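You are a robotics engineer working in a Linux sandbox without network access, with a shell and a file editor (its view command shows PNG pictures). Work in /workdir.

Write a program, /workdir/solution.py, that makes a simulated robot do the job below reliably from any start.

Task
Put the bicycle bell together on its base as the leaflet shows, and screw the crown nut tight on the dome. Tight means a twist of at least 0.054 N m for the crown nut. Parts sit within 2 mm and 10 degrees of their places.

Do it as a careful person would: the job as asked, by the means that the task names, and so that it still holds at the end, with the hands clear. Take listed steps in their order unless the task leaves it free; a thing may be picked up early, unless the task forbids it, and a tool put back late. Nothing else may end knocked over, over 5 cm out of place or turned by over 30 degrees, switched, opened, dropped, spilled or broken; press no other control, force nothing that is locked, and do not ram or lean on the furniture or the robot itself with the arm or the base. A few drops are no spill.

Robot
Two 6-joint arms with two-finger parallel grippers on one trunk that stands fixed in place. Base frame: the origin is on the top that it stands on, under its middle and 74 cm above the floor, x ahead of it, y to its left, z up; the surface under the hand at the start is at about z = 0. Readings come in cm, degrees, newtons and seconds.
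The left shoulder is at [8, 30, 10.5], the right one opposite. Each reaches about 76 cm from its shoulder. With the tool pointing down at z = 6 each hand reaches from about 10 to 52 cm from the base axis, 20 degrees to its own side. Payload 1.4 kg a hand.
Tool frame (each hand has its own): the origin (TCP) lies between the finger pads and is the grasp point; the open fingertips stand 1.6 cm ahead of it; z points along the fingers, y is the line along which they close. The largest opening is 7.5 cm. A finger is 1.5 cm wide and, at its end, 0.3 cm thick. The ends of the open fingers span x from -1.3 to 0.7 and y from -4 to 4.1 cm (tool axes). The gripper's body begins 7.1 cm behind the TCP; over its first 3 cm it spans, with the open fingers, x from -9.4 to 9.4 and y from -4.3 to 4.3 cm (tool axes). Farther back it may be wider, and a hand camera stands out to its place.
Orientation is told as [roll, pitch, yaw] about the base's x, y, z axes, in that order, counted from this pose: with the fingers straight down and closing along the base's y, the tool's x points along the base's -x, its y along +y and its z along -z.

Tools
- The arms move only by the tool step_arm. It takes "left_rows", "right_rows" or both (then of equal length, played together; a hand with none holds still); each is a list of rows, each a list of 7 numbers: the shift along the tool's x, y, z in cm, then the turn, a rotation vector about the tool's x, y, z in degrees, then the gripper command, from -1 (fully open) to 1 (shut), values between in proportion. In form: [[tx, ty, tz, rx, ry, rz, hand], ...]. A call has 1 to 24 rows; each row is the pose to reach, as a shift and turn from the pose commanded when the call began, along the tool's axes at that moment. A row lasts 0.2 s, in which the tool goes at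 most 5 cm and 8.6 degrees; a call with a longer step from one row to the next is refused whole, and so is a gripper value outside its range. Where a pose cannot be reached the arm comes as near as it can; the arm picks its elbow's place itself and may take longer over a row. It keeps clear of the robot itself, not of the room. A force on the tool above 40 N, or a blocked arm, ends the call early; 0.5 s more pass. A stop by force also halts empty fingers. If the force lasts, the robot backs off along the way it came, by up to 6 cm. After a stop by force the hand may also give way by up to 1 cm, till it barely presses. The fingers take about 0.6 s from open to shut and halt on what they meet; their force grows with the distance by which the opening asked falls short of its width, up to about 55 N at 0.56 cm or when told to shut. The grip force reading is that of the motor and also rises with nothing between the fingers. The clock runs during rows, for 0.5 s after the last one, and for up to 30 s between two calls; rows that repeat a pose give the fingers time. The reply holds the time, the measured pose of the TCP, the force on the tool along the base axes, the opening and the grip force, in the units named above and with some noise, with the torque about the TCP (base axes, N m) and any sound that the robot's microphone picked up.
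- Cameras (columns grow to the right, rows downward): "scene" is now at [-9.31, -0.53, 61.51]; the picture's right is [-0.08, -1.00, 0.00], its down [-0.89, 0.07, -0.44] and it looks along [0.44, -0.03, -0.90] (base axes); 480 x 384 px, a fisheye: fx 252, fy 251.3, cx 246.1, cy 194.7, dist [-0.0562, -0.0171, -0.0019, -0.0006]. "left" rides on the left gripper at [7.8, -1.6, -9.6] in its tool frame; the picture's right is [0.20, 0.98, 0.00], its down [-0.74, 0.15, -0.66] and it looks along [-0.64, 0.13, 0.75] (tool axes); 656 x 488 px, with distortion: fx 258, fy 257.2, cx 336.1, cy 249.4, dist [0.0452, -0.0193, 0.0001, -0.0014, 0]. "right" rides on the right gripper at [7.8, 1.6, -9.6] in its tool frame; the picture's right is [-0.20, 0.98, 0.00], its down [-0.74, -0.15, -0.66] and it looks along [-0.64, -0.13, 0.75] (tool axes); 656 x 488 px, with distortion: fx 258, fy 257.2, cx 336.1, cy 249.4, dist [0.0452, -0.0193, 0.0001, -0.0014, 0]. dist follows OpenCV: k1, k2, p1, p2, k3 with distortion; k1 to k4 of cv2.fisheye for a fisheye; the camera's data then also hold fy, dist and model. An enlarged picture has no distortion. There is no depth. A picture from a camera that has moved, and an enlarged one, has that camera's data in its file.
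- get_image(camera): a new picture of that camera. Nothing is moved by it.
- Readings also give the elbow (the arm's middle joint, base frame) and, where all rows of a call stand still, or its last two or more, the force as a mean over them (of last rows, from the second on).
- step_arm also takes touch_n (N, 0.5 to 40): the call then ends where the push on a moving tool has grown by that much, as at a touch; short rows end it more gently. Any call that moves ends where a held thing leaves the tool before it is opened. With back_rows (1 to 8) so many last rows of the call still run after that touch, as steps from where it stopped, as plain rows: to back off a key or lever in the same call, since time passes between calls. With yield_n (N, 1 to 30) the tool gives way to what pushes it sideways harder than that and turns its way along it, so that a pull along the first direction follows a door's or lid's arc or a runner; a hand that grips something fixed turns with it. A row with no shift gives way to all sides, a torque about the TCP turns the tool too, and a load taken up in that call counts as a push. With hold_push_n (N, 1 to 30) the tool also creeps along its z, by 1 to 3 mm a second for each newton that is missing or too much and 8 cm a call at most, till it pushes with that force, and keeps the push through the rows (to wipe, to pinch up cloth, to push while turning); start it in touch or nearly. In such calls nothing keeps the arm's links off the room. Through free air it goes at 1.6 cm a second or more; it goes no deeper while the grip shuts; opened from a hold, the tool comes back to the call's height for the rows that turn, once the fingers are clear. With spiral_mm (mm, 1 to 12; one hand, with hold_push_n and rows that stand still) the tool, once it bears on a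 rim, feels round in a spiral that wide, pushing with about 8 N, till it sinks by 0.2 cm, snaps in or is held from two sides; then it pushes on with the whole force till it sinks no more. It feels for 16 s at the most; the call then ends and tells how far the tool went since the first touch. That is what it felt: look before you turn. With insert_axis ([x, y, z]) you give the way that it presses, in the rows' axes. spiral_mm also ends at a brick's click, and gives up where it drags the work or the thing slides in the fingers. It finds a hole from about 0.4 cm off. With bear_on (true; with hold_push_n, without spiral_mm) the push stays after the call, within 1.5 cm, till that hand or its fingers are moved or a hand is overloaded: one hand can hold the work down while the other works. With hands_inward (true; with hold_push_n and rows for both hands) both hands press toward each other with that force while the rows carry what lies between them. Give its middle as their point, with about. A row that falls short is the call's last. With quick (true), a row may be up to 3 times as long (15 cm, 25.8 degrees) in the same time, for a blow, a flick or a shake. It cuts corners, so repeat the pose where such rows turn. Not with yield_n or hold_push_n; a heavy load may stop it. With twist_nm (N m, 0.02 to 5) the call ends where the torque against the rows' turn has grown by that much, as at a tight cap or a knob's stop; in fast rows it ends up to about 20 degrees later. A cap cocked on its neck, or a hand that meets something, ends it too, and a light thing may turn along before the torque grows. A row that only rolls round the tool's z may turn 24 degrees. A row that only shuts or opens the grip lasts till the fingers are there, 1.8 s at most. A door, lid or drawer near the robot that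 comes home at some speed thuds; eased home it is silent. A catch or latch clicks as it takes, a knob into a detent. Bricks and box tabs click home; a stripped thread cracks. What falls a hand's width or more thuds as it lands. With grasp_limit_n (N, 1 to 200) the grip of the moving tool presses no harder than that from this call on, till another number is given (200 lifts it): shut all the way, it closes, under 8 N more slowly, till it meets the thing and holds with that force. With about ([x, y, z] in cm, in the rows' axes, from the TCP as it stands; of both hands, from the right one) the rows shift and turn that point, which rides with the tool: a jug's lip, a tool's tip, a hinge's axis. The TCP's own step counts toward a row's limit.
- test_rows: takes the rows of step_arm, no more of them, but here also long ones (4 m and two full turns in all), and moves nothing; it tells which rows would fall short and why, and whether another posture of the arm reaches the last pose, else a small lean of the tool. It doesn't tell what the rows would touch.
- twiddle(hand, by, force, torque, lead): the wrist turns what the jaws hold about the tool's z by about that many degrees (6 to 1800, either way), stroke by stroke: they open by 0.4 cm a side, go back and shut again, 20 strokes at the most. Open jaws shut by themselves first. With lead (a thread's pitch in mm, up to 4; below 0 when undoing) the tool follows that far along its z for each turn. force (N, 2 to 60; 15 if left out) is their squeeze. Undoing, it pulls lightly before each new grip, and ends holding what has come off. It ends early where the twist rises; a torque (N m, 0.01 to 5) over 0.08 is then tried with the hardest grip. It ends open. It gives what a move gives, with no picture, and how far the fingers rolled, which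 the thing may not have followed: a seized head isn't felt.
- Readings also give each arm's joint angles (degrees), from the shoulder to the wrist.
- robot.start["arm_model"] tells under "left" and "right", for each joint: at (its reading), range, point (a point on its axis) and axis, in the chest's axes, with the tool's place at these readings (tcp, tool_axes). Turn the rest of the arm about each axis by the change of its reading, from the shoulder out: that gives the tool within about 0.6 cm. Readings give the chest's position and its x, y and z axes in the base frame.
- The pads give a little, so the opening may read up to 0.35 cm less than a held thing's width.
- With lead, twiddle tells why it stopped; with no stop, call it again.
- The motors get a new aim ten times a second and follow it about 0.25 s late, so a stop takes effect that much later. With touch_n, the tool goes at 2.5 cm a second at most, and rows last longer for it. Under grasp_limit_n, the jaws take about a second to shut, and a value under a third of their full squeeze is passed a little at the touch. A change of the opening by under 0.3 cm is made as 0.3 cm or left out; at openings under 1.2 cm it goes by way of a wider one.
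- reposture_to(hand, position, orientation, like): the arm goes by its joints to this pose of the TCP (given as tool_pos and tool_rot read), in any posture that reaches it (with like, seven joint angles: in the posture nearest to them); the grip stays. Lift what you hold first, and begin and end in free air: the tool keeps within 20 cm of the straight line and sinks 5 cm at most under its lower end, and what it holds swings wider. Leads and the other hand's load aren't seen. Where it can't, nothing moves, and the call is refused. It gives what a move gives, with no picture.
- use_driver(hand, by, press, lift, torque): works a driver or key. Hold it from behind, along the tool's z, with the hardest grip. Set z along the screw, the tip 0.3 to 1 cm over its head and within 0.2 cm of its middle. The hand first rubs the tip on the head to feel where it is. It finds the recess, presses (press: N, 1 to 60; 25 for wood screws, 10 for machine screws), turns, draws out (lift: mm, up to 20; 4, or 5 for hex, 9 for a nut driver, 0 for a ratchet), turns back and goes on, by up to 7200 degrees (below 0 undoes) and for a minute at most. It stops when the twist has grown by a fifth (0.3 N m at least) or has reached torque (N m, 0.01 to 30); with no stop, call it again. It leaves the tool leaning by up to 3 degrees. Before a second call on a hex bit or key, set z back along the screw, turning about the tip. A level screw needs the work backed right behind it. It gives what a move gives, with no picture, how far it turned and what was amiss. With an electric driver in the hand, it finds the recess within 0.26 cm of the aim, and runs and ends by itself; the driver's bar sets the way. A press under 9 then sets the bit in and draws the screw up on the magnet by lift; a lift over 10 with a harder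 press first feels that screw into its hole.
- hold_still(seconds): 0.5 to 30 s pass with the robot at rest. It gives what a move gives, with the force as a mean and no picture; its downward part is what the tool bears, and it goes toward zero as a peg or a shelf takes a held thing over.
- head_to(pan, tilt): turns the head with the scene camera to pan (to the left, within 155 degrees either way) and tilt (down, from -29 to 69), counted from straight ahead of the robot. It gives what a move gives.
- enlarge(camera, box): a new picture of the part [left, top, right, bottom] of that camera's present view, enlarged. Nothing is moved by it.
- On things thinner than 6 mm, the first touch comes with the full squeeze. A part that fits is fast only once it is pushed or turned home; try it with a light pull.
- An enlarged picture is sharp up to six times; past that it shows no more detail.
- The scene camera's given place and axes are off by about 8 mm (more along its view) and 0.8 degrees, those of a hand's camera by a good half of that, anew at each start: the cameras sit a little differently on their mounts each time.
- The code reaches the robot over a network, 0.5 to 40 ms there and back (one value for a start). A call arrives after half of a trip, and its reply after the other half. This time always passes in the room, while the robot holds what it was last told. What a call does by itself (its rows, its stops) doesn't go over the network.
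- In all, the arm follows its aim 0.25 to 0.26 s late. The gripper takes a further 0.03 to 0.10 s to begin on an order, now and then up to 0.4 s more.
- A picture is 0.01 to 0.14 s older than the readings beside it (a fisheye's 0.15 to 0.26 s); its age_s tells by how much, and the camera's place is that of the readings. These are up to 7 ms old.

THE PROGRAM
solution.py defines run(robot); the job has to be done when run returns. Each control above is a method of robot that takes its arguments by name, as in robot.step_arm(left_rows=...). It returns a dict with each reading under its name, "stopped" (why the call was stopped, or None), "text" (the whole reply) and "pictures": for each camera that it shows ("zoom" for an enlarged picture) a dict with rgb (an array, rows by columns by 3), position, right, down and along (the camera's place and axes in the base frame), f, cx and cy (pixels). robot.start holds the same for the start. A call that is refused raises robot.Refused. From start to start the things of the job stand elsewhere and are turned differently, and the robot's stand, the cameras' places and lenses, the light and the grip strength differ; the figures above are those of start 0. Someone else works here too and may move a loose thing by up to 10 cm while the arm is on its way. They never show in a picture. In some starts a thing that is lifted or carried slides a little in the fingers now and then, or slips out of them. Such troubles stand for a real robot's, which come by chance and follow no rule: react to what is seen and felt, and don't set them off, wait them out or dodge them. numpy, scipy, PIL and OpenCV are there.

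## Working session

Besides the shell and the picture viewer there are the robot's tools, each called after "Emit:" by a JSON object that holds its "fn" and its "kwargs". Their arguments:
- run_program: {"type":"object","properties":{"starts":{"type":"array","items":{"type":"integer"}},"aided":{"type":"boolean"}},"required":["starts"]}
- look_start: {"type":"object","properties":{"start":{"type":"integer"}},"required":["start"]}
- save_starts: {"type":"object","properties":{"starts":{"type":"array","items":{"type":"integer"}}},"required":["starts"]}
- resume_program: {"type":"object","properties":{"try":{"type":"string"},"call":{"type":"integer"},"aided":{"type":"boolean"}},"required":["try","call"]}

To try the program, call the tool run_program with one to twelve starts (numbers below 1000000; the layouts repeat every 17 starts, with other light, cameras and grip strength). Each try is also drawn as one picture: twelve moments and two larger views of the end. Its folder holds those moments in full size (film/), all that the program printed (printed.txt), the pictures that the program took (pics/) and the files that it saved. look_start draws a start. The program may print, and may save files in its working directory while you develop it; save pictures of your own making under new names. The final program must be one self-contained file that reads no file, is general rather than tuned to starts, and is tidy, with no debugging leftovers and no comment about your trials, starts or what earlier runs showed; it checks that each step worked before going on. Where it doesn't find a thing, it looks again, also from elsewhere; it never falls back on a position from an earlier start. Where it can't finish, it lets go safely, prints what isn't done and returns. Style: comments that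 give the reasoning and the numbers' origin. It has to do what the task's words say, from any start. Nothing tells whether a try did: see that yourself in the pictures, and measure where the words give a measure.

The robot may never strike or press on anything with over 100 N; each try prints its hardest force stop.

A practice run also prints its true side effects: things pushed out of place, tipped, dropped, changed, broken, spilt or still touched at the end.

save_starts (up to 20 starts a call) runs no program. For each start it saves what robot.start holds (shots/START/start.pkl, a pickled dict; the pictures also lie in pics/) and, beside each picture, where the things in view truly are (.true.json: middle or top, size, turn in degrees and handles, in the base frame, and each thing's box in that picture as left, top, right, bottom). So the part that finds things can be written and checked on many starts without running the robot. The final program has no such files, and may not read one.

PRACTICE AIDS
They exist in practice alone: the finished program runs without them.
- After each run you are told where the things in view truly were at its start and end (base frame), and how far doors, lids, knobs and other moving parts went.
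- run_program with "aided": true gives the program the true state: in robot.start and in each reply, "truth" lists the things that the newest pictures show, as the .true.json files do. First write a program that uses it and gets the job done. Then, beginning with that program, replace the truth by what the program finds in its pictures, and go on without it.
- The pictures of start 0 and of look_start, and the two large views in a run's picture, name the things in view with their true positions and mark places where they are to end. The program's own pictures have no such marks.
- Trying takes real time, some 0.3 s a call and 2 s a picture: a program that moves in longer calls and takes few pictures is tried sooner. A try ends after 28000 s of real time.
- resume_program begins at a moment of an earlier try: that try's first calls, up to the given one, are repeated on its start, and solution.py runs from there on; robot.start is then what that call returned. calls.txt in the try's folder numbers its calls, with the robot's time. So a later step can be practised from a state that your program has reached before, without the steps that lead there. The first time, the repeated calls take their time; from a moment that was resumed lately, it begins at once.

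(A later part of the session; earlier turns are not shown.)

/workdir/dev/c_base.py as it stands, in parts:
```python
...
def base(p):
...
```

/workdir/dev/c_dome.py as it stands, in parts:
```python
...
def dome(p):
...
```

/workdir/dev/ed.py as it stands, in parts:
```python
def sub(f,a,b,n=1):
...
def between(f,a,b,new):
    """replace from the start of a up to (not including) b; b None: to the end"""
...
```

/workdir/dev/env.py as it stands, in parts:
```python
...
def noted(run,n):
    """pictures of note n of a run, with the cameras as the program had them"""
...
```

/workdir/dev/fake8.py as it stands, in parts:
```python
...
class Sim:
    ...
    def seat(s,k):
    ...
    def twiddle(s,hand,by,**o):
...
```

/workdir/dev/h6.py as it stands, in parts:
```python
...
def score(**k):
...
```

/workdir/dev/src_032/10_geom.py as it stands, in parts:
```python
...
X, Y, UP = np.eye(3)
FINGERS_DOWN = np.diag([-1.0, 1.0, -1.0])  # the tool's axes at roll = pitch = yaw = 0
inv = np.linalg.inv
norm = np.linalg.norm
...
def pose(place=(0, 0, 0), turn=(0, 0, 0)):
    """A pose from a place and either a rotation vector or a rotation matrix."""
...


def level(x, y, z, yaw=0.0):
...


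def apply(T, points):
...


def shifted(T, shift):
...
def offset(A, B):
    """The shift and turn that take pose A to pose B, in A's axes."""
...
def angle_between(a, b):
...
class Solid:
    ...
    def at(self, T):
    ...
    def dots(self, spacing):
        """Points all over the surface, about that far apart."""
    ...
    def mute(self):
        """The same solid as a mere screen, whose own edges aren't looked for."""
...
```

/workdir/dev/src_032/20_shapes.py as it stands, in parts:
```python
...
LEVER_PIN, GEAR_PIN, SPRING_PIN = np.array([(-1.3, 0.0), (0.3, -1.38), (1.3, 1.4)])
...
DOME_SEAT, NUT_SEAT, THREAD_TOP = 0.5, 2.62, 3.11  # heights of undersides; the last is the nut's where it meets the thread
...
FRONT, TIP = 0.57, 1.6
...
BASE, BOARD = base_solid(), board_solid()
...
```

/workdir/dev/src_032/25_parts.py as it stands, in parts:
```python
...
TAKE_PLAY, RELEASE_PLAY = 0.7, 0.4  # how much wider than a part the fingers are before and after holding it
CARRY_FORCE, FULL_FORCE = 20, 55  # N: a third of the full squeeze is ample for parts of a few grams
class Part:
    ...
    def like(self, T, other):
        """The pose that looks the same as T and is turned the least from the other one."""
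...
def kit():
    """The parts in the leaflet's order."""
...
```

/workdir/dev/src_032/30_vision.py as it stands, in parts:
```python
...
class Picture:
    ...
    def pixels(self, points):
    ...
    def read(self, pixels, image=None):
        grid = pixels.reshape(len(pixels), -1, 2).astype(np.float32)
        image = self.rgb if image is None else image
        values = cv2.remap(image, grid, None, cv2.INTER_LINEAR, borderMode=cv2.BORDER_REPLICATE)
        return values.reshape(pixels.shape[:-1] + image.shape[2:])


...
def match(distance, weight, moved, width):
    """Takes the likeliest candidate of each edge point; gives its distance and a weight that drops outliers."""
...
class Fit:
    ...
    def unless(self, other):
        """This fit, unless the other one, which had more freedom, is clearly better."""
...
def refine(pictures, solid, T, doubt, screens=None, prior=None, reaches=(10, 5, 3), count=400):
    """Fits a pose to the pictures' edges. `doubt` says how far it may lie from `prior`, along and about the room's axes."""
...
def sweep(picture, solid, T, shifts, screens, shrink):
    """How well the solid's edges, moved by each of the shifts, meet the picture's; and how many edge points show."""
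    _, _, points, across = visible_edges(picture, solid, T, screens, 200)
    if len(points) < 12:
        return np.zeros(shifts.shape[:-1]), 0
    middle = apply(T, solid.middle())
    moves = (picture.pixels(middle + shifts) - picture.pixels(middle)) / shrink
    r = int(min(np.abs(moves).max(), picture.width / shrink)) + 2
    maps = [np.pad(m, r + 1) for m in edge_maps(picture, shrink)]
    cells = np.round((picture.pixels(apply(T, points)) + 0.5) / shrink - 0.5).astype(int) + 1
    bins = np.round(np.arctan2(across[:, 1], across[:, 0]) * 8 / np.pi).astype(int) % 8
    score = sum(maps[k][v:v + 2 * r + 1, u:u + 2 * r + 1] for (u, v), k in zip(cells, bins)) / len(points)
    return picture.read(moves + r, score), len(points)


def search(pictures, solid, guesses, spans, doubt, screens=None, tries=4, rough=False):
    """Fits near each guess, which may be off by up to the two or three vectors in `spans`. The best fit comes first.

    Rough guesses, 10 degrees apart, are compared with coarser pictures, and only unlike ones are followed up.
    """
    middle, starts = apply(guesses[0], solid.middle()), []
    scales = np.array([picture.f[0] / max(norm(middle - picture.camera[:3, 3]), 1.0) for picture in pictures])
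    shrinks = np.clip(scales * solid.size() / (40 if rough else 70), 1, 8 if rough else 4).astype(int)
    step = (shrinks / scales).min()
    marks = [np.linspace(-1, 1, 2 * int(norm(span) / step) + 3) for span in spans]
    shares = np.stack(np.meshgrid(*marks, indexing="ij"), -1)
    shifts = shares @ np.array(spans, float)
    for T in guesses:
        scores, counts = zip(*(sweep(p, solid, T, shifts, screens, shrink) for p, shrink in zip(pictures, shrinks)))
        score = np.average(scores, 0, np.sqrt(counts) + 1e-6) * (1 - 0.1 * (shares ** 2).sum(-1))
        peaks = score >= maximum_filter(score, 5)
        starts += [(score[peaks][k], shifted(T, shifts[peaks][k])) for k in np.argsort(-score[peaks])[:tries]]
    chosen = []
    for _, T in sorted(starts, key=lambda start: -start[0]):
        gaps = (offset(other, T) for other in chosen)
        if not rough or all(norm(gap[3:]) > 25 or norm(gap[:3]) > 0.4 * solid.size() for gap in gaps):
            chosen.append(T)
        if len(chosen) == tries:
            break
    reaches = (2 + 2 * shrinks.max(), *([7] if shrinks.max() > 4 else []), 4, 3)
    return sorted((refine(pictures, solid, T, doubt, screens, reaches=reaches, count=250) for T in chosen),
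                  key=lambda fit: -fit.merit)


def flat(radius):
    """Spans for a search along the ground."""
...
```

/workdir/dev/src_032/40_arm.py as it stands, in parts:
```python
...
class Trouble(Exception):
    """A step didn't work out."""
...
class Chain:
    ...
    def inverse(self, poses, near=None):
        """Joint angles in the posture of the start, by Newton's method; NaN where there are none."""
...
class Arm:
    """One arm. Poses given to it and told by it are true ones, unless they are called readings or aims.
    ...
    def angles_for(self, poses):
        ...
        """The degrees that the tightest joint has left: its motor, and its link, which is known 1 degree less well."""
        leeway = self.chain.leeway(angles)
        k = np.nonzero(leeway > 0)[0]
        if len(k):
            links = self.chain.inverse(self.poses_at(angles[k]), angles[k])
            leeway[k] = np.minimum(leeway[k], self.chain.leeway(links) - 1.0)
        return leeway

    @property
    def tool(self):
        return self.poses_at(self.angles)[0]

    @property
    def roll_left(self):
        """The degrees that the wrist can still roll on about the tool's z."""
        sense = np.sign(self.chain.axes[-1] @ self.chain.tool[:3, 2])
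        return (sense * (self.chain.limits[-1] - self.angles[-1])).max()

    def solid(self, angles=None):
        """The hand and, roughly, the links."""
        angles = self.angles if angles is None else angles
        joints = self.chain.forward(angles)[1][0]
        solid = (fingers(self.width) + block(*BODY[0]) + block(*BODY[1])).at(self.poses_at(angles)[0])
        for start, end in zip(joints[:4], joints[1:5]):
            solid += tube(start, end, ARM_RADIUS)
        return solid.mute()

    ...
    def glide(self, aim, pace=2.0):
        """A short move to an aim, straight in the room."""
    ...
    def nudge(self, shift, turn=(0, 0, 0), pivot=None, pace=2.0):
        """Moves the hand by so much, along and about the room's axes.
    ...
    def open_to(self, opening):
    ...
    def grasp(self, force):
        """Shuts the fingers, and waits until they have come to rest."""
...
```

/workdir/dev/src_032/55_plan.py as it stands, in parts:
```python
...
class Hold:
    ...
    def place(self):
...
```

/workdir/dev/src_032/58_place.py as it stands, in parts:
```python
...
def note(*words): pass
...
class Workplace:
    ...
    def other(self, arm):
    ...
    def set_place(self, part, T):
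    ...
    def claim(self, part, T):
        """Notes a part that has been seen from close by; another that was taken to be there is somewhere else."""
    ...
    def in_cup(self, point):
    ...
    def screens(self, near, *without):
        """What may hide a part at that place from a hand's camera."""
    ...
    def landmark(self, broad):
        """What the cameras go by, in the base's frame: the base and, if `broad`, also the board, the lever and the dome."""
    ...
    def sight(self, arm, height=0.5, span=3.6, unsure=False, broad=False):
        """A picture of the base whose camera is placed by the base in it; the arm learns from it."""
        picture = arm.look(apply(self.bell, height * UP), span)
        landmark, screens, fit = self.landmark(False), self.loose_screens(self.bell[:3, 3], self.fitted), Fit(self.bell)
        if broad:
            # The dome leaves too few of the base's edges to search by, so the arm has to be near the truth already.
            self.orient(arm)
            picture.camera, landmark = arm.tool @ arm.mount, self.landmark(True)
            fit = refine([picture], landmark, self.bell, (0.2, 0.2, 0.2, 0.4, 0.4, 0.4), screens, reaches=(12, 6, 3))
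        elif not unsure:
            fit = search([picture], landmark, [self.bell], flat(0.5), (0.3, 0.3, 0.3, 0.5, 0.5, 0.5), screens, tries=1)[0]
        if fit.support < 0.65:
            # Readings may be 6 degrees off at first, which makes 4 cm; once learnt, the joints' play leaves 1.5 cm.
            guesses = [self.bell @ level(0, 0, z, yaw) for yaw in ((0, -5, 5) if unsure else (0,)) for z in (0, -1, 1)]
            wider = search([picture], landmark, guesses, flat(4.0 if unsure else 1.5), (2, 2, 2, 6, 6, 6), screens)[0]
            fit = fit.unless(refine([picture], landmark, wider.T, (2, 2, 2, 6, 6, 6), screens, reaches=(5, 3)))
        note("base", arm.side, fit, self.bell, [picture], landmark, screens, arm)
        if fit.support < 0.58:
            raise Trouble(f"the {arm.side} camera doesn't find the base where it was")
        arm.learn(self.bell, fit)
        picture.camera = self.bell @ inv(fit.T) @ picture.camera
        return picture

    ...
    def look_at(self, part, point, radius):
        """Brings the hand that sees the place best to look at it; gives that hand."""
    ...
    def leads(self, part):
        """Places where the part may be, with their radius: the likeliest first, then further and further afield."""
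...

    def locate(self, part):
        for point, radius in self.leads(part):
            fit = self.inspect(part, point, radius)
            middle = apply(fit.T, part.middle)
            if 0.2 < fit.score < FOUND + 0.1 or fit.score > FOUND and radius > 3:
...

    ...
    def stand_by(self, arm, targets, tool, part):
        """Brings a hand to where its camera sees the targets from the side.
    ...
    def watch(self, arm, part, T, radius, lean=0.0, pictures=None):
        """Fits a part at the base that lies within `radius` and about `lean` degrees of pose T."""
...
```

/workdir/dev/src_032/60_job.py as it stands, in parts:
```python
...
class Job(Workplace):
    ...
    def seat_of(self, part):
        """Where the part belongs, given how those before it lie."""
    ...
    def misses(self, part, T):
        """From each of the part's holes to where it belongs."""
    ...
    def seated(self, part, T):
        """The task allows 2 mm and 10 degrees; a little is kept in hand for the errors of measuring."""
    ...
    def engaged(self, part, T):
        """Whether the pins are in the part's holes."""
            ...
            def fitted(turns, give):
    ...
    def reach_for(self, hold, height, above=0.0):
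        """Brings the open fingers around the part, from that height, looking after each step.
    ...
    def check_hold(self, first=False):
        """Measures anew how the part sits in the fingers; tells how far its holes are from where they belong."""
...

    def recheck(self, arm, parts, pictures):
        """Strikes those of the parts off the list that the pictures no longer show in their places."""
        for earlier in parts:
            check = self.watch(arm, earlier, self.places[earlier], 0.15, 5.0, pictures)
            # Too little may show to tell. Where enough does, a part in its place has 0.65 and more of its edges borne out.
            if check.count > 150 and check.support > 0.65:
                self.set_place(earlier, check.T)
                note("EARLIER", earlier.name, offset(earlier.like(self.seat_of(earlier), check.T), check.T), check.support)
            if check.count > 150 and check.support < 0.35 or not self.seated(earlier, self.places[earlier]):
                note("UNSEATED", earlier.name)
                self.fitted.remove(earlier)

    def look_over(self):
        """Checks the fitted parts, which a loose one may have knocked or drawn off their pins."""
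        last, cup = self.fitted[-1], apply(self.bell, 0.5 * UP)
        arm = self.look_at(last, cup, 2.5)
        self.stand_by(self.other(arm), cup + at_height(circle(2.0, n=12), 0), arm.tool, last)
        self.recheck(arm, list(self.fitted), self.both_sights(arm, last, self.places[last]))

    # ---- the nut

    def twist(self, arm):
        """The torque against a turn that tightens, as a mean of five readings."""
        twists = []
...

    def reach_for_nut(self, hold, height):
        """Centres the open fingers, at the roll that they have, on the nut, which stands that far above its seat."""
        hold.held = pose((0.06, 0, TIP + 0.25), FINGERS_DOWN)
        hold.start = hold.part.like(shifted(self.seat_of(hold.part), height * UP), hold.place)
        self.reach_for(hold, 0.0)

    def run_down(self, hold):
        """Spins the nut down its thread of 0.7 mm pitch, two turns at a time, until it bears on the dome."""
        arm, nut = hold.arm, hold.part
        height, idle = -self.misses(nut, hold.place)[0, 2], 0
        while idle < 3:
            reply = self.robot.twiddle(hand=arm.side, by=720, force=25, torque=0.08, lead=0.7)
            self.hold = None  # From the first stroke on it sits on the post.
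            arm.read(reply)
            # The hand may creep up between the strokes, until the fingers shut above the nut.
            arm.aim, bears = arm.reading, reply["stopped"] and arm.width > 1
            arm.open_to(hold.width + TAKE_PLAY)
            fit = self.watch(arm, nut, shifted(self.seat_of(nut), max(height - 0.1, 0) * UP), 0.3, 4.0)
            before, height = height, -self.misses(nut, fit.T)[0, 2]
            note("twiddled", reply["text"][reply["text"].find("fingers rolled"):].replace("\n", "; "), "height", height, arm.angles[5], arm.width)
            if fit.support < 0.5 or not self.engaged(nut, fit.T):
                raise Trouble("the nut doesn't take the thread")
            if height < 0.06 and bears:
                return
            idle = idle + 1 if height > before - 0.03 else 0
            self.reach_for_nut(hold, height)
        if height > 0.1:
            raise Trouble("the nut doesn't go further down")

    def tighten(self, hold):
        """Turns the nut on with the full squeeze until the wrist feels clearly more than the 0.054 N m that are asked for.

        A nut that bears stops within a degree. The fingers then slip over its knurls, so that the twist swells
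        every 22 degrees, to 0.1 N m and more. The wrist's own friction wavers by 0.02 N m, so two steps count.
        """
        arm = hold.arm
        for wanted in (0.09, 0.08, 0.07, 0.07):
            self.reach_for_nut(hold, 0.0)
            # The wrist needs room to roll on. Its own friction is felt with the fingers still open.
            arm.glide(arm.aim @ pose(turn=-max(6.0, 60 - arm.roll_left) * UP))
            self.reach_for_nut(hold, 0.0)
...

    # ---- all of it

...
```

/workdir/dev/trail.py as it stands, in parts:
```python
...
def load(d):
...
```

```bash
cd /workdir && cat > /tmp/tr.py <<'E'
exec(open('/workdir/dev/env.py').read())
class R: start=pickle.load(open('/workdir/shots/11/start.pkl','rb'))
f=open('runs/032_start232/sights.pkl','rb'); A=Arm(R,'left')
while True:
    try: s=pickle.load(f)
    except EOFError: break
    t=s[7][-1][2]
    if s[0]=='left' and (870<t<960 or 1000<t<1100 or 1400<t<1570):
        link=A.chain.inverse(s[2],s[1][None])[0]
        print(round(t),s[1].round(1),'link',link.round(1),'tool',s[2][:3,3].round(2),'lean',round(angle_between(s[2][:3,2],-UP),1))
E
python3 /tmp/tr.py;  grep -n -B14 "^stopped" runs/032_start232/log.txt | tail -18 | cut -c1-300
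```

```text
872 [ 49.6  30.1  65.5  86.6  89.1 -69.5] link [ 51.1  28.3  68.2  83.4  89.8 -68.8] tool [33.06  2.98 12.91] lean 0.2
884 [ 49.5  29.2  68.1  84.7  88.9 -69.7] link [ 50.7  27.4  70.6  81.6  89.5 -69.1] tool [33.06  3.22 12.39] lean 0.6
886 [ 49.5  29.1  69.2  83.8  89.  -69.6] link [ 50.7  27.3  71.7  80.7  89.6 -69.1] tool [33.07  3.26 11.99] lean 0.6
950 [40.2 36.3 57.9 87.9 88.8 27.9] link [41.2 33.7 61.7 84.1 89.3 28.2] tool [33.03  3.31 12.08] lean 0.8
957 [40.5 36.5 58.2 87.8 89.5 28.2] link [41.5 33.9 62.1 83.9 90.1 28.5] tool [32.99  3.32 11.76] lean 0.1
1001 [36.5 23.9 70.2 86.3 89.1 91.7] link [37.5 21.6 72.9 83.3 89.5 92. ] tool [33.17  3.46 15.15] lean 2.3
1004 [37.2 25.8 72.5 84.5 89.7 92.3] link [38.2 23.4 75.5 81.3 90.1 92.6] tool [32.95  3.21 12.85] lean 0.2
1010 [37.1 25.6 74.8 82.4 89.7 92.1] link [38.1 23.3 77.8 79.2 90.1 92.5] tool [32.99  3.26 11.92] lean 0.2
1014 [37.  25.4 75.1 82.  89.8 92.1] link [38.2 23.1 78.  78.8 90.3 92.6] tool [33.04  3.26 11.9 ] lean 0.3
1081 [39.5 35.1 59.1 87.9 89.  37.5] link [40.5 32.5 62.8 84.2 89.6 37.9] tool [32.97  3.25 12.4 ] lean 0.6
1088 [39.7 36.  58.6 88.  89.5 37.3] link [40.6 33.4 62.6 84.1 90.1 37.7] tool [33.13  3.23 11.93] lean 0.1
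1406 [38.2 33.2 63.9 85.7 89.5 53. ] link [39.3 30.6 67.6 82.  90.2 53.5] tool [33.1   3.31 11.62] lean 0.3
1413 [38.3 33.1 63.7 85.8 89.6 53.2] link [39.4 30.4 67.4 82.  90.2 53.6] tool [33.07  3.25 11.78] lean 0.2
1419 [38.3 33.  64.1 85.5 89.5 53.2] link [39.4 30.4 67.7 81.8 90.2 53.7] tool [33.05  3.21 11.72] lean 0.2
1482 [39.9 36.2 58.  87.9 88.6 29.1] link [41.1 33.6 61.8 84.1 89.3 29.6] tool [33.04  3.27 12.11] lean 0.9
1489 [40.3 36.8 58.3 87.5 89.4 29.8] link [41.4 34.1 62.3 83.6 90.2 30.3] tool [33.09  3.19 11.53] lean 0.2
1520 [ 30.6  15.4  80.1  76.2  54.9 -70. ] link [ 31.6  12.4  83.3  72.2  56.  -69.3] tool [33.61  6.1  16.5 ] lean 35.9
1538 [ 49.9  24.5  69.9  85.3  89.2 -84.1] link [ 51.5  22.8  72.   82.3  90.1 -83.1] tool [33.01  3.15 14.74] lean 2.9
1540 [ 50.   26.7  71.6  84.1  89.3 -84.4] link [ 51.4  25.   73.9  81.1  90.  -83.5] tool [33.01  3.17 12.53] lean 0.1
1545 [ 50.   26.6  74.   81.9  89.2 -84.4] link [ 51.5  24.9  76.3  78.8  90.  -83.6] tool [32.98  3.14 11.55] lean 0.1
1550 [ 50.1  26.5  74.1  81.9  89.2 -84.4] link [ 51.5  24.8  76.5  78.7  90.  -83.6] tool [32.94  3.15 11.51] lean 0.0
666-   miss [ 0.07 -0.1   0.26] False 0.0
667:stopped ['time_s: 958.0', 'left hand out of reach, approached as far as the arm can: row 1 (row 1: joint 4 at its end (1 is at the shoulder); short by 0.5 cm and 0.0 degrees)', "left joints allow a turn about the tool's z of: [10.0, -90.0]"]
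--
784-#499 t1419 c272 watch crown nut sup 0.82 n 392 [-0.    0.   -0.   -0.12 -0.01 -0.  ]
785-   miss [ 0.02  0.06 -0.04] False 0.0
786-#500 t1482 c273 orient left sup 0.90 n 192 [ 0.07  0.01 -0.09 -0.08 -0.04 -0.21]
787-#501 t1482 c273 base left sup 0.79 n 169 [-0.01  0.01  0.07  0.15  0.22 -0.01]
788-#502 t1482 c273 orient right sup 0.85 n 259 [ 0.04  0.   -0.13  0.1   0.02 -0.18]
789-#503 t1482 c273 base right sup 0.82 n 160 [ 0.07  0.08 -0.06 -0.08  0.1  -0.11]
790-#504 t1482 c274 watch crown nut sup 0.80 n 381 [-0.01  0.01 -0.   -0.16 -0.25  0.  ]
791-twiddled fingers rolled: 450.0; strokes: 8 height -0.0030670588044028335 29.111847341882438 2.18
792-#505 t1489 c274 orient left sup 0.91 n 193 [-0.    0.   -0.04 -0.14 -0.07 -0.03]
793-#506 t1489 c274 base left sup 0.80 n 162 [-0.02  0.01  0.06  0.15  0.18  0.09]
794-#507 t1489 c274 orient right sup 0.86 n 258 [ 0.03 -0.   -0.12  0.11  0.04 -0.18]
795-#508 t1489 c274 base right sup 0.82 n 159 [ 0.06  0.09 -0.06 -0.07  0.09 -0.1 ]
796-#509 t1489 c274 watch crown nut sup 0.77 n 335 [-0.01  0.01  0.01  0.08 -0.35  0.  ]
797-   miss [-0.04  0.05  0.09] False 0.0
798:stopped ['time_s: 1495.7', 'left hand out of reach, approached as far as the arm can: row 1 (row 1: joint 4 at its end (1 is at the shoulder); short by 0.3 cm and 0.0 degrees)', "left joints allow a turn about the tool's z of: [10.0, -90.0]"]
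```

```bash
cd /workdir && cat > /tmp/br.py <<'E'
exec(open('/workdir/dev/env.py').read())
P=kit()
for run,n in (('runs/032_start230',563),('runs/032_start224',512)):
    pics,T,T0=noted(run,n); pic=pics[0]
    lever=P[0].solid.at(level(*LEVER_PIN,0)); dome=P[7].solid.at(level(0,0,DOME_SEAT))
    for name,lm in (('all',BASE+BOARD+lever+dome),('no board',BASE+lever+dome),('base',BASE+dome.mute()+lever.mute())):
        for doubt in ((.2,.2,.2,.4,.4,.4),(.3,.3,.2,.4,.4,2)):
            f=refine([pic],lm,T0,doubt,None,reaches=(12,6,3)); print(run,name,doubt,round(f.support,2),f.count,offset(T0,f.T))
E
python3 /tmp/br.py; python3 mont.py v.png 2 1.0 runs/032_start230/n563_0.jpg runs/032_start224/n512_0.jpg
```

```text
runs/032_start230 all (0.2, 0.2, 0.2, 0.4, 0.4, 0.4) 0.51 203 [-0.015 -0.053 -0.046 -0.108 -0.153 -0.173]
runs/032_start230 all (0.3, 0.3, 0.2, 0.4, 0.4, 2) 0.5 206 [-0.04  -0.046 -0.031 -0.141 -0.298 -0.61 ]
runs/032_start230 no board (0.2, 0.2, 0.2, 0.4, 0.4, 0.4) 0.63 229 [-0.086 -0.014 -0.015 -0.047  0.041 -1.614]
runs/032_start230 no board (0.3, 0.3, 0.2, 0.4, 0.4, 2) 0.64 228 [-0.079 -0.043 -0.027 -0.066  0.034 -1.697]
runs/032_start230 base (0.2, 0.2, 0.2, 0.4, 0.4, 0.4) 0.75 219 [-0.092 -0.009 -0.012 -0.083 -0.032 -1.655]
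runs/032_start230 base (0.3, 0.3, 0.2, 0.4, 0.4, 2) 0.75 219 [-0.083 -0.046 -0.028 -0.103 -0.055 -1.73 ]
runs/032_start224 all (0.2, 0.2, 0.2, 0.4, 0.4, 0.4) 0.53 183 [ 0.022  0.23  -0.126 -0.072  0.057 -0.147]
runs/032_start224 all (0.3, 0.3, 0.2, 0.4, 0.4, 2) 0.53 183 [ 0.023  0.247 -0.134 -0.064  0.064 -0.169]
runs/032_start224 no board (0.2, 0.2, 0.2, 0.4, 0.4, 0.4) 0.58 188 [ 0.026  0.071 -0.038  0.013  0.03  -1.098]
runs/032_start224 no board (0.3, 0.3, 0.2, 0.4, 0.4, 2) 0.59 189 [ 0.026  0.067 -0.036 -0.     0.046 -1.177]
runs/032_start224 base (0.2, 0.2, 0.2, 0.4, 0.4, 0.4) 0.73 165 [ 0.029  0.05  -0.03  -0.01   0.035 -1.061]
runs/032_start224 base (0.3, 0.3, 0.2, 0.4, 0.4, 2) 0.72 165 [ 0.029  0.045 -0.027 -0.017  0.048 -1.103]
```

View /workdir/v.png

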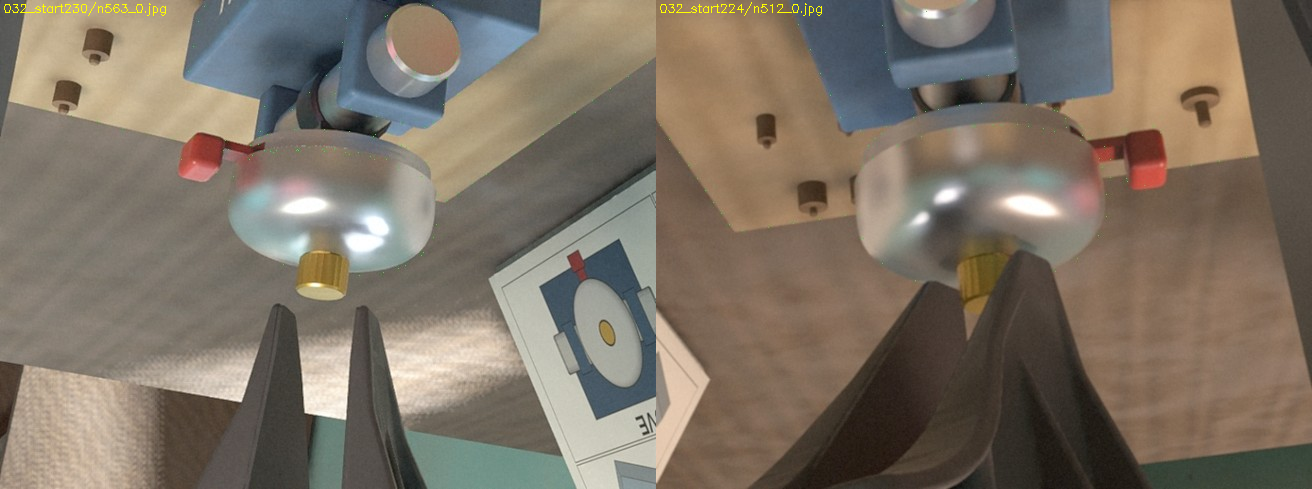

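```bash
cd /workdir && cat > /tmp/e1.py <<'E'
exec(open('/workdir/dev/ed.py').read())
sub('30_vision.py','''        return np.zeros(shifts.shape[:-1]), 0
    middle = apply(T, solid.middle())
    moves = (picture.pixels(middle + shifts) - picture.pixels(middle)) / shrink
''','''        return np.zeros(shifts.shape[:-1], np.float32), 0
    # There may be two million shifts, so they are kept in single precision and worked on in place.
    middle = apply(inv(picture.camera) @ T, solid.middle())
    seen = shifts @ np.float32(picture.camera[:3, :3])
    seen += np.float32(middle)
    moves = seen[..., :2] / np.maximum(seen[..., 2:], 1e-3)
    moves -= np.float32(middle[:2] / middle[2])
    moves *= np.float32(picture.f / shrink)
''')
sub('30_vision.py','''    marks = [np.linspace(-1, 1, 2 * int(norm(span) / step) + 3) for span in spans]
    shares = np.stack(np.meshgrid(*marks, indexing="ij"), -1)
    shifts = shares @ np.array(spans, float)
''','''    marks = np.ix_(*(np.linspace(-1, 1, 2 * int(norm(span) / step) + 3, dtype=np.float32) for span in spans))
    shifts = sum(mark[..., None] * span for mark, span in zip(marks, np.float32(spans)))
    nearness = 1 - 0.1 * sum(mark ** 2 for mark in marks)
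''')
sub('30_vision.py','''        score = np.average(scores, 0, np.sqrt(counts) + 1e-6) * (1 - 0.1 * (shares ** 2).sum(-1))
        peaks = score >= maximum_filter(score, 5)
        starts += [(score[peaks][k], shifted(T, shifts[peaks][k])) for k in np.argsort(-score[peaks])[:tries]]
''','''        score = np.average(scores, 0, np.sqrt(counts, dtype=np.float32) + 1e-6) * nearness
        peaks = np.flatnonzero(score >= maximum_filter(score, 5))
        peaks = peaks[np.argsort(-score.flat[peaks])[:tries]]
        starts += [(score.flat[k], shifted(T, shifts.reshape(-1, 3)[k])) for k in peaks]
''')
sub('30_vision.py','grid = pixels.reshape(len(pixels), -1, 2).astype(np.float32)','grid = pixels.reshape(len(pixels), -1, 2).astype(np.float32, copy=False)')
E
python3 /tmp/e1.py; grep -n -A8 "^def shifted" src/10_geom.py; python3 -c "import numpy; print(numpy.__version__)"; sed -i 's/if r>peak\[0\]+5/if r>peak[0]+12/' /tmp/mem.py; OMP_NUM_THREADS=1 timeout 400 python3 /tmp/mem.py 2>&1 | tail -40
```

```text
48:def shifted(T, shift):
49-    return pose(shift) @ T
50-
51-
52-def turned(T, pivot, turn):
53-    """The pose turned about a point; both the point and the turn are in its own axes."""
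54-    return T @ pose(pivot, turn) @ pose(-np.asarray(pivot))
55-
56-
2.3.5
PEAK 15 []
PEAK 28 []
PEAK 46 []
PEAK 62 ['<module>']
PEAK 76 ['<module>']
PEAK 88 []
PEAK 103 []
PEAK 116 ['bearer']
PEAK 129 ['bearer', 'floor', 'apply']
PEAK 143 ['bearer', 'floor', 'apply']
PEAK 157 ['bearer']
PEAK 171 ['bearer']
PEAK 185 ['candidates', 'identify', 'search', '<genexpr>', 'sweep', 'edge_maps']
PEAK 199 ['candidates', 'identify', 'search', '<genexpr>', 'sweep', 'edge_maps']
PEAK 213 ['candidates', 'identify', 'search', '<genexpr>', 'sweep', 'edge_maps']
PEAK 225 ['candidates', 'identify', 'search', '<genexpr>', 'sweep', 'edge_maps']
PEAK 239 ['assemble', 'fit', 'insert', 'check_hold', 'watch', 'search']
PEAK 252 ['watch', 'search', '<genexpr>', 'sweep', 'visible_edges', 'hidden']
PEAK 264 ['insert', 'check_hold', 'watch', 'search', '<genexpr>', 'sweep']
PEAK 280 ['insert', 'check_hold', 'watch', 'search', '<genexpr>', 'sweep']
PEAK 294 ['insert', 'check_hold', 'watch', 'search', '<genexpr>', 'sweep']
PEAK 307 ['insert', 'check_hold', 'watch', 'search', '<genexpr>', 'sweep']
PEAK 323 ['insert', 'check_hold', 'watch', 'search', '<genexpr>', 'sweep']
PEAK 339 ['check_hold', 'watch', 'search', '<genexpr>', 'sweep', 'read']
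PEAK 355 ['assemble', 'fit', 'insert', 'check_hold', 'watch', 'search']
PEAK 369 ['check_hold', 'watch', 'search', '<genexpr>', 'sweep', 'read']
PEAK 385 ['check_hold', 'watch', 'search', '<genexpr>', 'sweep', 'read']
PEAK 397 ['check_hold', 'watch', 'search', '<genexpr>', 'sweep', 'read']
PEAK 417 ['assemble', 'fit', 'insert', 'check_hold', 'watch', 'search']
PEAK 436 ['check_hold', 'watch', 'search', '<genexpr>', 'sweep', 'read']
PEAK 452 ['check_hold', 'watch', 'search', '<genexpr>', 'sweep', 'read']
PEAK 467 ['insert', 'check_hold', 'watch', 'search', '<genexpr>', 'sweep']
PEAK 488 ['assemble', 'fit', 'insert', 'check_hold', 'watch', 'search']
The crown nut is tight: the wrist felt 0.13 N m.
The bell is put together.
14 seated [0, 1, 2, 3, 4, 5, 6, 7, 8] calls 594 time 231 touch []
```

```bash
cd /workdir && cat > /tmp/e2.py <<'E'
exec(open('/workdir/dev/ed.py').read())
sub('30_vision.py','''    step = (shrinks / scales).min()
    marks = np.ix_(*(np.linspace(-1, 1, 2 * int(norm(span) / step) + 3, dtype=np.float32) for span in spans))
''','''    # The shifts lie a pixel apart, as far as half a million of them allow.
    steps = np.minimum(2 * (norm(spans, axis=1) / (shrinks / scales).min()).astype(int) + 3, int(5e5 ** (1 / len(spans))))
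    marks = np.ix_(*(np.linspace(-1, 1, count, dtype=np.float32) for count in steps))
''')
sub('30_vision.py','''    # There may be two million shifts, so they are kept in single precision and worked on in place.
''','''    # The shifts are many, so they are kept in single precision and worked on in place.
''')

# --- the base creeps while the nut is turned
sub('58_place.py','''            fit = refine([picture], landmark, self.bell, (0.2, 0.2, 0.2, 0.4, 0.4, 0.4), screens, reaches=(12, 6, 3))
''','''            fit = refine([picture], landmark, self.bell, (0.2, 0.2, 0.2, 0.4, 0.4, 0.4), screens, reaches=(12, 6, 3))
            if fit.support < 0.7:
                # Turning the nut makes the base creep round on the board by a few degrees.
                fit = fit.unless(refine([picture], self.landmark(False), fit.T, (0.3, 0.3, 0.2, 0.4, 0.4, 2), screens,
                                        reaches=(20, 12, 6, 3)))
''')
E
python3 /tmp/e2.py; grep -n "def check_base" -A16 src/58_place.py; for r in 224 232; do grep -n -B14 "TROUBLE \(lever\|keeper\)" runs/032_start$r/log.txt | cut -c1-220; done
```

```text
334:    def check_base(self):
335-        """Follows the base if it has been moved."""
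336-        picture, screens = self.head.look(self.bell[:3, 3] - 3 * UP, 10), self.loose_screens(self.bell[:3, 3], ())
337-        fit = search([picture], BASE, [self.bell], flat(1.0), (1, 1, 0.01, 0.01, 0.01, 3), screens, tries=1)[0]
338-        note("check base", "", fit, self.bell)
339-        try:
340-            T = fit.T if fit.support > 0.55 else self.find_base()[0]
341-        except Trouble:
342-            return  # A dome that has dropped onto the post hides it; the hands' cameras will tell.
343-        # The head tells the base's place to 0.3 cm and 0.3 degrees.
344-        if norm(T[:2, 3] - self.bell[:2, 3]) > 0.5 or abs(yaw_of(T) - yaw_of(self.bell)) > 0.9:
345-            self.set_bell(level(*T[:2, 3], -TABLE_TOP, yaw_of(T)))
346-            for arm in self.arms:
347-                arm.doubt(0.5, 1.5)
348-                self.calibrate(arm)
349-
350-    # ---- the parts
93-still keeper link 1.16
94-still rotor arm 0.92
95-still first striker ring 1.48
96-still second striker ring 1.35
97-still bell dome 0.2
98-#63 t152 c46 scan bell dome 0.43 sup 0.46 n 160 [  0.43 -20.63  -6.69  -8.84  -0.28  15.66]
99-still crown nut 1.42
100-still lever spring 1.09
101-#64 t159 c47 orient left sup 0.85 n 266 [ 0.01  0.11  0.03 -0.12 -0.21 -0.33]
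102-#65 t159 c52 inspect lever spring 0.93 t0 sup 0.79 n 337 [  0.1    0.02   0.06   0.02  -0.02 111.21]
103-PLAN lever spring right m2.55 sl0.0 pl1.40 as0.00 [36.84  1.24  0.93] t0 [ -0.  -0. 111.] [0. 0. 9.] [0.9  0.   0.18]
104-#66 t177 c53 orient right sup 0.46 n 224 [-0.15  0.08 -0.05  0.46 -0.1  -0.02]
105-#67 t177 c53 part lever spring sup 0.12 n 347 [-0.24 -0.39  0.09 -0.   -0.   -1.56]
106-   slide [ 0.    0.05 -0.11]
107:TROUBLE lever spring the lever spring isn't where it was seen
246-#149 t348 c98 part keeper link sup 0.98 n 375 [ 0.01  0.   -0.01  0.   -0.01  0.01]
247-   slide [ 0.  0. -0.]
248-   miss [-0.04  0.03 -0.9 ] False 0.0
249-#150 t351 c98 orient left sup 0.86 n 214 [-0.07  0.02  0.02 -0.11 -0.05  0.06]
250-#151 t351 c98 part keeper link sup 0.98 n 375 [-0.   -0.01  0.01 -0.01  0.    0.02]
251-   slide [ 0.  0. -0.]
252-   miss [-0.05  0.04  0.  ] False 0.0
253-grasped 0.65 0.77 [-0.1   0.03  0.02 -0.32  0.08  0.18]
254-stand by right 4.462712937645202 34.30654716439369
255-#152 t362 c99 base left sup 0.83 n 201 [ 0.13 -0.07  0.06 -0.04 -0.14  0.08]
256-#153 t362 c99 base right sup 0.84 n 197 [ 0.05 -0.16 -0.08 -0.21  0.18 -0.1 ]
257-#154 t362 c99 watch keeper link sup 0.92 n 486 [-0.24 -0.04  0.01 -0.24  0.39 -0.1 ]
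258-#155 t362 c103 watch keeper link sup 0.92 n 486 [-0.1  -0.01  0.05 -0.23  0.27 -0.02]
259-   at [ 0.42 -0.09 -3.28] 4.432094204444973 in hand [-0.1  -0.01  0.05 -0.18  0.27 -0.04] lag [-0.13 -0.07  0.07] [-0.3  0.1  0.6] 0.65
260:TROUBLE keeper link the keeper link can't go in as it is held
```

```bash
cd /workdir && cat > /tmp/sp.py <<'E'
exec(open('/workdir/dev/env.py').read())
P=kit(); run='runs/032_start237'
pics,T,T0=noted(run,292)
bell=pickle.load(open(run+'/n299.pkl','rb'))[3]
J=type('J',(),dict(parts=P,bell=bell,places={P[0]:T}))(); 
for k in (2,3,4,5,6,1): J.places[P[k]]=Job.seat_of(J,P[k])
scr=BASE.at(bell)
for k in (0,2,3,4,5,6): scr+=P[k].solid.at(J.places[P[k]])
S=J.places[P[1]]@pose((.02,.05,.02))
for S_ in (S,S@pose((0,-.04,-.1),(-6.6,-2.7,.9))):
  for doubt in ((.2,.2,.2,2,2,2),(.03,.03,.01,.3,.3,1),(.01,.01,.01,.1,.1,.1)):
    f=refine(pics,P[1].solid,S_,doubt,scr,reaches=(5,3),count=250); print(doubt,round(f.merit,3),round(f.support,3),f.count,offset(J.places[P[1]],f.T))
E
python3 /tmp/sp.py; grep -h "^EARLIER" runs/032_*/log.txt runs/029_*/log.txt | python3 -c "
import sys,re,numpy as np,collections
D=collections.defaultdict(list)
for l in sys.stdin:
    m=re.match(r'EARLIER (.*?) \[(.*?)\] (.*)',l); D[m[1]].append([*map(float,m[2].split()),float(m[3])])
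np.set_printoptions(precision=2,suppress=True,linewidth=170)
for k,v in D.items(): v=np.array(v); print(k,len(v),'min',v.min(0),'max',v.max(0))
"; grep -h "^FINAL" runs/032_*/log.txt runs/029_*/log.txt | python3 -c "
import sys,re,numpy as np,collections
D=collections.defaultdict(list)
for l in sys.stdin:
    m=re.match(r'FINAL (.*?) \[(.*?)\] (.*)',l); D[m[1]].append([*map(float,m[2].split()),float(m[3])])
np.set_printoptions(precision=2,suppress=True,linewidth=170)
for k,v in D.items(): v=np.array(v); print(k,len(v),'min',v.min(0),'max',v.max(0))
"
```

```text
(0.2, 0.2, 0.2, 2, 2, 2) 0.69 0.747 365 [ 0.02   0.049  0.03  -1.006  0.93  -0.687]
(0.03, 0.03, 0.01, 0.3, 0.3, 1) 0.682 0.738 366 [ 0.02   0.047  0.02  -0.021  0.199 -0.456]
(0.01, 0.01, 0.01, 0.1, 0.1, 0.1) 0.672 0.727 366 [ 0.02   0.045  0.015  0.001 -0.011 -0.147]
(0.2, 0.2, 0.2, 2, 2, 2) 0.714 0.782 315 [ 0.026  0.005 -0.086 -8.111 -2.77   0.303]
(0.03, 0.03, 0.01, 0.3, 0.3, 1) 0.703 0.769 320 [ 0.024  0.01  -0.078 -6.625 -2.756  0.359]
(0.01, 0.01, 0.01, 0.1, 0.1, 0.1) 0.694 0.759 318 [ 0.023  0.01  -0.079 -6.593 -2.748  0.688]
thumb lever 88 min [ -0.03  -0.03  -0.01  -0.51  -0.17 -10.64   0.71] max [0.03 0.03 0.01 0.76 0.33 0.61 0.87]
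lever spring 76 min [-0.04 -0.06 -0.08 -6.56 -2.67 -1.62  0.71] max [0.07 0.06 0.06 2.53 1.62 1.78 0.81]
double gear 61 min [-0.02 -0.03  0.   -0.83 -0.8   0.    0.68] max [0.03 0.02 0.04 0.39 0.66 0.   0.81]
keeper link 46 min [-0.01 -0.03  0.   -0.18 -0.33 -0.77  0.86] max [0.03 0.03 0.02 0.54 0.58 1.78 0.94]
rotor arm 28 min [-0.05 -0.03  0.03 -1.06 -2.61 -1.98  0.75] max [0.04 0.02 0.06 0.86 2.53 0.43 0.84]
first striker ring 14 min [-0.08 -0.06  0.03 -0.24 -0.58 -0.    0.75] max [ 0.07  0.05  0.04  0.25  0.32 -0.    0.85]
thumb lever 18 min [-0.03 -0.02 -0.   -0.21 -0.13 -2.18  0.74] max [ 0.02  0.02 -0.    0.07  0.18  0.47  0.83]
lever spring 15 min [-0.03 -0.04 -0.   -2.01 -0.51 -0.44  0.75] max [0.06 0.04 0.02 1.56 0.36 0.97 0.83]
double gear 15 min [-0.02 -0.02  0.01 -0.24 -0.32 -0.    0.73] max [ 0.01  0.03  0.02  0.35  0.36 -0.    0.8 ]
keeper link 15 min [-0.03 -0.03  0.01 -0.4  -0.23 -0.92  0.89] max [0.03 0.02 0.02 0.32 0.05 0.57 0.95]
rotor arm 15 min [-0.02 -0.03  0.04 -0.59 -0.08 -0.38  0.79] max [0.02 0.02 0.04 0.67 0.03 0.27 0.86]
first striker ring 14 min [-0.12 -0.06 -0.02 -0.24 -2.55  0.    0.78] max [ 0.12  0.04 -0.02  0.44  2.75  0.    0.86]
second striker ring 14 min [-0.11 -0.04  0.03 -0.09 -0.2  -0.    0.77] max [ 0.05  0.04  0.04  0.15  0.18 -0.    0.86]
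bell dome 13 min [-0.03 -0.07 -0.02 -2.07 -1.94  0.    0.74] max [0.09 0.07 0.01 2.34 1.15 0.   0.83]
crown nut 12 min [-0.02 -0.1  -0.06 -0.92 -1.13  0.    0.73] max [0.11 0.04 0.03 0.36 1.27 0.   0.86]
```

```bash
cd /workdir && cat > /tmp/e3.py <<'E'
exec(open('/workdir/dev/ed.py').read())
sub('58_place.py','''    def locate(self, part):
        for point, radius in self.leads(part):
''','''    def revisit(self, part):
        """Brings both hands to look at a part where it was last seen, at the base. Gives the nearer hand and the fit."""
        T = self.places[part]
        arm = self.look_at(part, apply(T, part.middle), max(part.size / 2, 1.5))
        self.stand_by(self.other(arm), apply(T, part.dots[::9]), arm.tool, part)
        return arm, self.watch(arm, part, T, 0.35, 8.0)

    def locate(self, part):
        # In the cup, other parts may hide too much of it for a search from scratch.
        if part in self.places and self.in_cup(self.places[part][:3, 3]):
            with suppress(NoWay):
                fit = self.revisit(part)[1]
                if fit.support > 0.68 and fit.count > 150:
                    self.claim(part, fit.T)
                    return fit.T
        for point, radius in self.leads(part):
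''')
between('60_job.py','''    def recheck(self, arm, parts, pictures):''','''    # ---- the nut''','''    def recheck(self, arm, parts, pictures):
        """Strikes those of the parts off the list that the pictures no longer show in their places."""
        for part in parts:
            T = self.places[part]
            fit = self.watch(arm, part, T, 0.15, 5.0, pictures)
            if not self.seated(part, fit.T):
                # The height of a half-hidden part is ill told, so a fit off its seat has to be clearly the better one.
                fit = refine(pictures, part.solid, T, (0.03, 0.03, 0.01, 0.3, 0.3, 1), self.screens(T[:3, 3], part),
                             reaches=(5, 3), count=250).unless(fit)
            # Too little may show to tell. Where enough does, a part in its place has 0.65 and more of its edges borne out.
            if fit.count > 150 and fit.support > 0.65:
                self.set_place(part, fit.T)
                note("EARLIER", part.name, offset(part.like(self.seat_of(part), fit.T), fit.T), fit.support)
            if fit.count > 150 and fit.support < 0.35 or not self.seated(part, self.places[part]):
                note("UNSEATED", part.name)
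                self.fitted.remove(part)

    def look_over(self):
        """Checks the fitted parts, which a loose one may have knocked or drawn off their pins."""
        arm, fit = self.revisit(self.fitted[-1])
        self.recheck(arm, list(self.fitted), fit.pictures)

''')
between('60_job.py','''    def reach_for_nut(self, hold, height):''','''    # ---- all of it''','''    def reach_for_nut(self, hold, height):
        """Centres the open fingers on the nut, which stands that far above its seat."""
        arm, nut = hold.arm, hold.part
        hold.held = pose((0.06, 0, TIP + 0.25), FINGERS_DOWN)
        start = nut.like(shifted(self.seat_of(nut), height * UP), hold.place)
        # All joints take part in a roll. The hand rolls back until they have 3 degrees to spare over the next 50.
        starts = start @ np.array([level(0, 0, 0, yaw) for yaw in range(-50, 91, 5)])
        leeway = np.minimum(arm.leeway(arm.angles_for(shifted(starts @ inv(hold.held), 0.3 * UP))), 3.0)
        hold.start = starts[max(range(10, len(starts)), key=lambda k: leeway[k - 10:k + 1].min())]
        self.reach_for(hold, 0.0)

    def run_down(self, hold):
        """Spins the nut down its thread of 0.7 mm pitch, two turns at a time, until it bears on the dome."""
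        arm, nut = hold.arm, hold.part
        height, idle = -self.misses(nut, hold.place)[0, 2], 0
        # Unless it rests on the thread from the first stroke on, it may fall off when the fingers open.
        for _ in range(3):
            if height > nut.drop:
                arm.nudge((nut.drop - 0.08 - height) * UP, pace=0.3)
                height = -self.check_hold()[0, 2]
        while idle < 3:
            reply = self.robot.twiddle(hand=arm.side, by=720, force=25, torque=0.08, lead=0.7)
            self.hold = None  # From the first stroke on it sits on the post.
            arm.read(reply)
            # The hand may creep up between the strokes, until the fingers shut above the nut.
            arm.aim, bears = arm.reading, reply["stopped"] and arm.width > 1
            arm.open_to(hold.width + TAKE_PLAY)
            fit = self.watch(arm, nut, shifted(self.seat_of(nut), max(height - 0.1, 0) * UP), 0.3, 4.0)
            before, height = height, -self.misses(nut, fit.T)[0, 2]
            note("twiddled", reply["text"][reply["text"].find("fingers rolled"):].replace("\\n", "; "), "height", height, arm.angles[5], arm.width)
            if fit.support < 0.5 or not self.engaged(nut, fit.T):
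                raise Trouble("the nut doesn't take the thread")
            if height < 0.06 and bears:
                return
            idle = idle + 1 if height > before - 0.03 else 0
            self.reach_for_nut(hold, height)
        if height > 0.1:
            raise Trouble("the nut doesn't go further down")

    def wrench(self, hold, wanted):
        """Takes the nut anew with the full squeeze and turns it on, by 39 degrees at the most, until the wrist feels
        that twist. Gives the twist that it felt last."""
        arm = hold.arm
        self.reach_for_nut(hold, 0.0)
        # The wrist's own friction is felt with the fingers still open.
        arm.glide(arm.aim @ pose(turn=6 * UP))
        friction = self.twist(arm)
        arm.grasp(FULL_FORCE)
        if not hold.firm:
            raise Trouble("the fingers missed the nut")
        for _ in range(13):
            arm.glide(arm.aim @ pose(turn=3 * UP), pace=1.0)
            twist = self.twist(arm) - friction
            note("twist", wanted, twist, friction, arm.angles[5], arm.width)
            if twist >= wanted:
                break
        arm.open_to(hold.width + TAKE_PLAY)
        return twist

    def tighten(self, hold):
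        """Turns the nut on until two grips running feel clearly more than the 0.054 N m that are asked for.

        Its last 150 degrees may go stiffly, at up to 0.08 N m. Then it stops within a degree, and the fingers
        slip over its knurls at 0.1 N m and more. Once the stiff stretch must be past, a weaker grip will do.
        """
        tight = False
        for wanted in (0.1,) * 6 + (0.09, 0.085, 0.08, 0.075, 0.07, 0.07):
            twist = self.wrench(hold, wanted)
            if tight and twist >= wanted:
                return twist
            tight = twist >= wanted
        raise Trouble("the nut doesn't come tight")

''')
between('40_arm.py','''    @property
    def roll_left''','''    def solid(self, angles''','')
E
python3 /tmp/e3.py; head -30 src/10_geom.py; grep -n "THREAD_TOP" src/*.py
```

```text
from functools import partial
from itertools import islice, product

import cv2
import numpy as np
from scipy.ndimage import maximum_filter
from scipy.spatial import ConvexHull, cKDTree
from scipy.spatial.transform import Rotation

# ----------------------------------------------------------------------------------------------
# Poses. Lengths are in cm and angles in degrees; a pose is a 4 x 4 matrix.
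# ----------------------------------------------------------------------------------------------

X, Y, UP = np.eye(3)
FINGERS_DOWN = np.diag([-1.0, 1.0, -1.0])  # the tool's axes at roll = pitch = yaw = 0
inv = np.linalg.inv
norm = np.linalg.norm


def unit(v):
    return v / np.maximum(norm(v, axis=-1, keepdims=True), 1e-12)


def rotmat(vector):
    return cv2.Rodrigues(np.radians(np.array(vector, float)))[0]


def rotvec(matrix):
    return Rotation.from_matrix(matrix[:3, :3]).as_rotvec(degrees=True)

src/20_shapes.py:14:DOME_SEAT, NUT_SEAT, THREAD_TOP = 0.5, 2.62, 3.11  # heights of undersides; the last is the nut's where it meets the thread
src/25_parts.py:96:             POST_TOP - NUT_SEAT, THREAD_TOP - NUT_SEAT),
```

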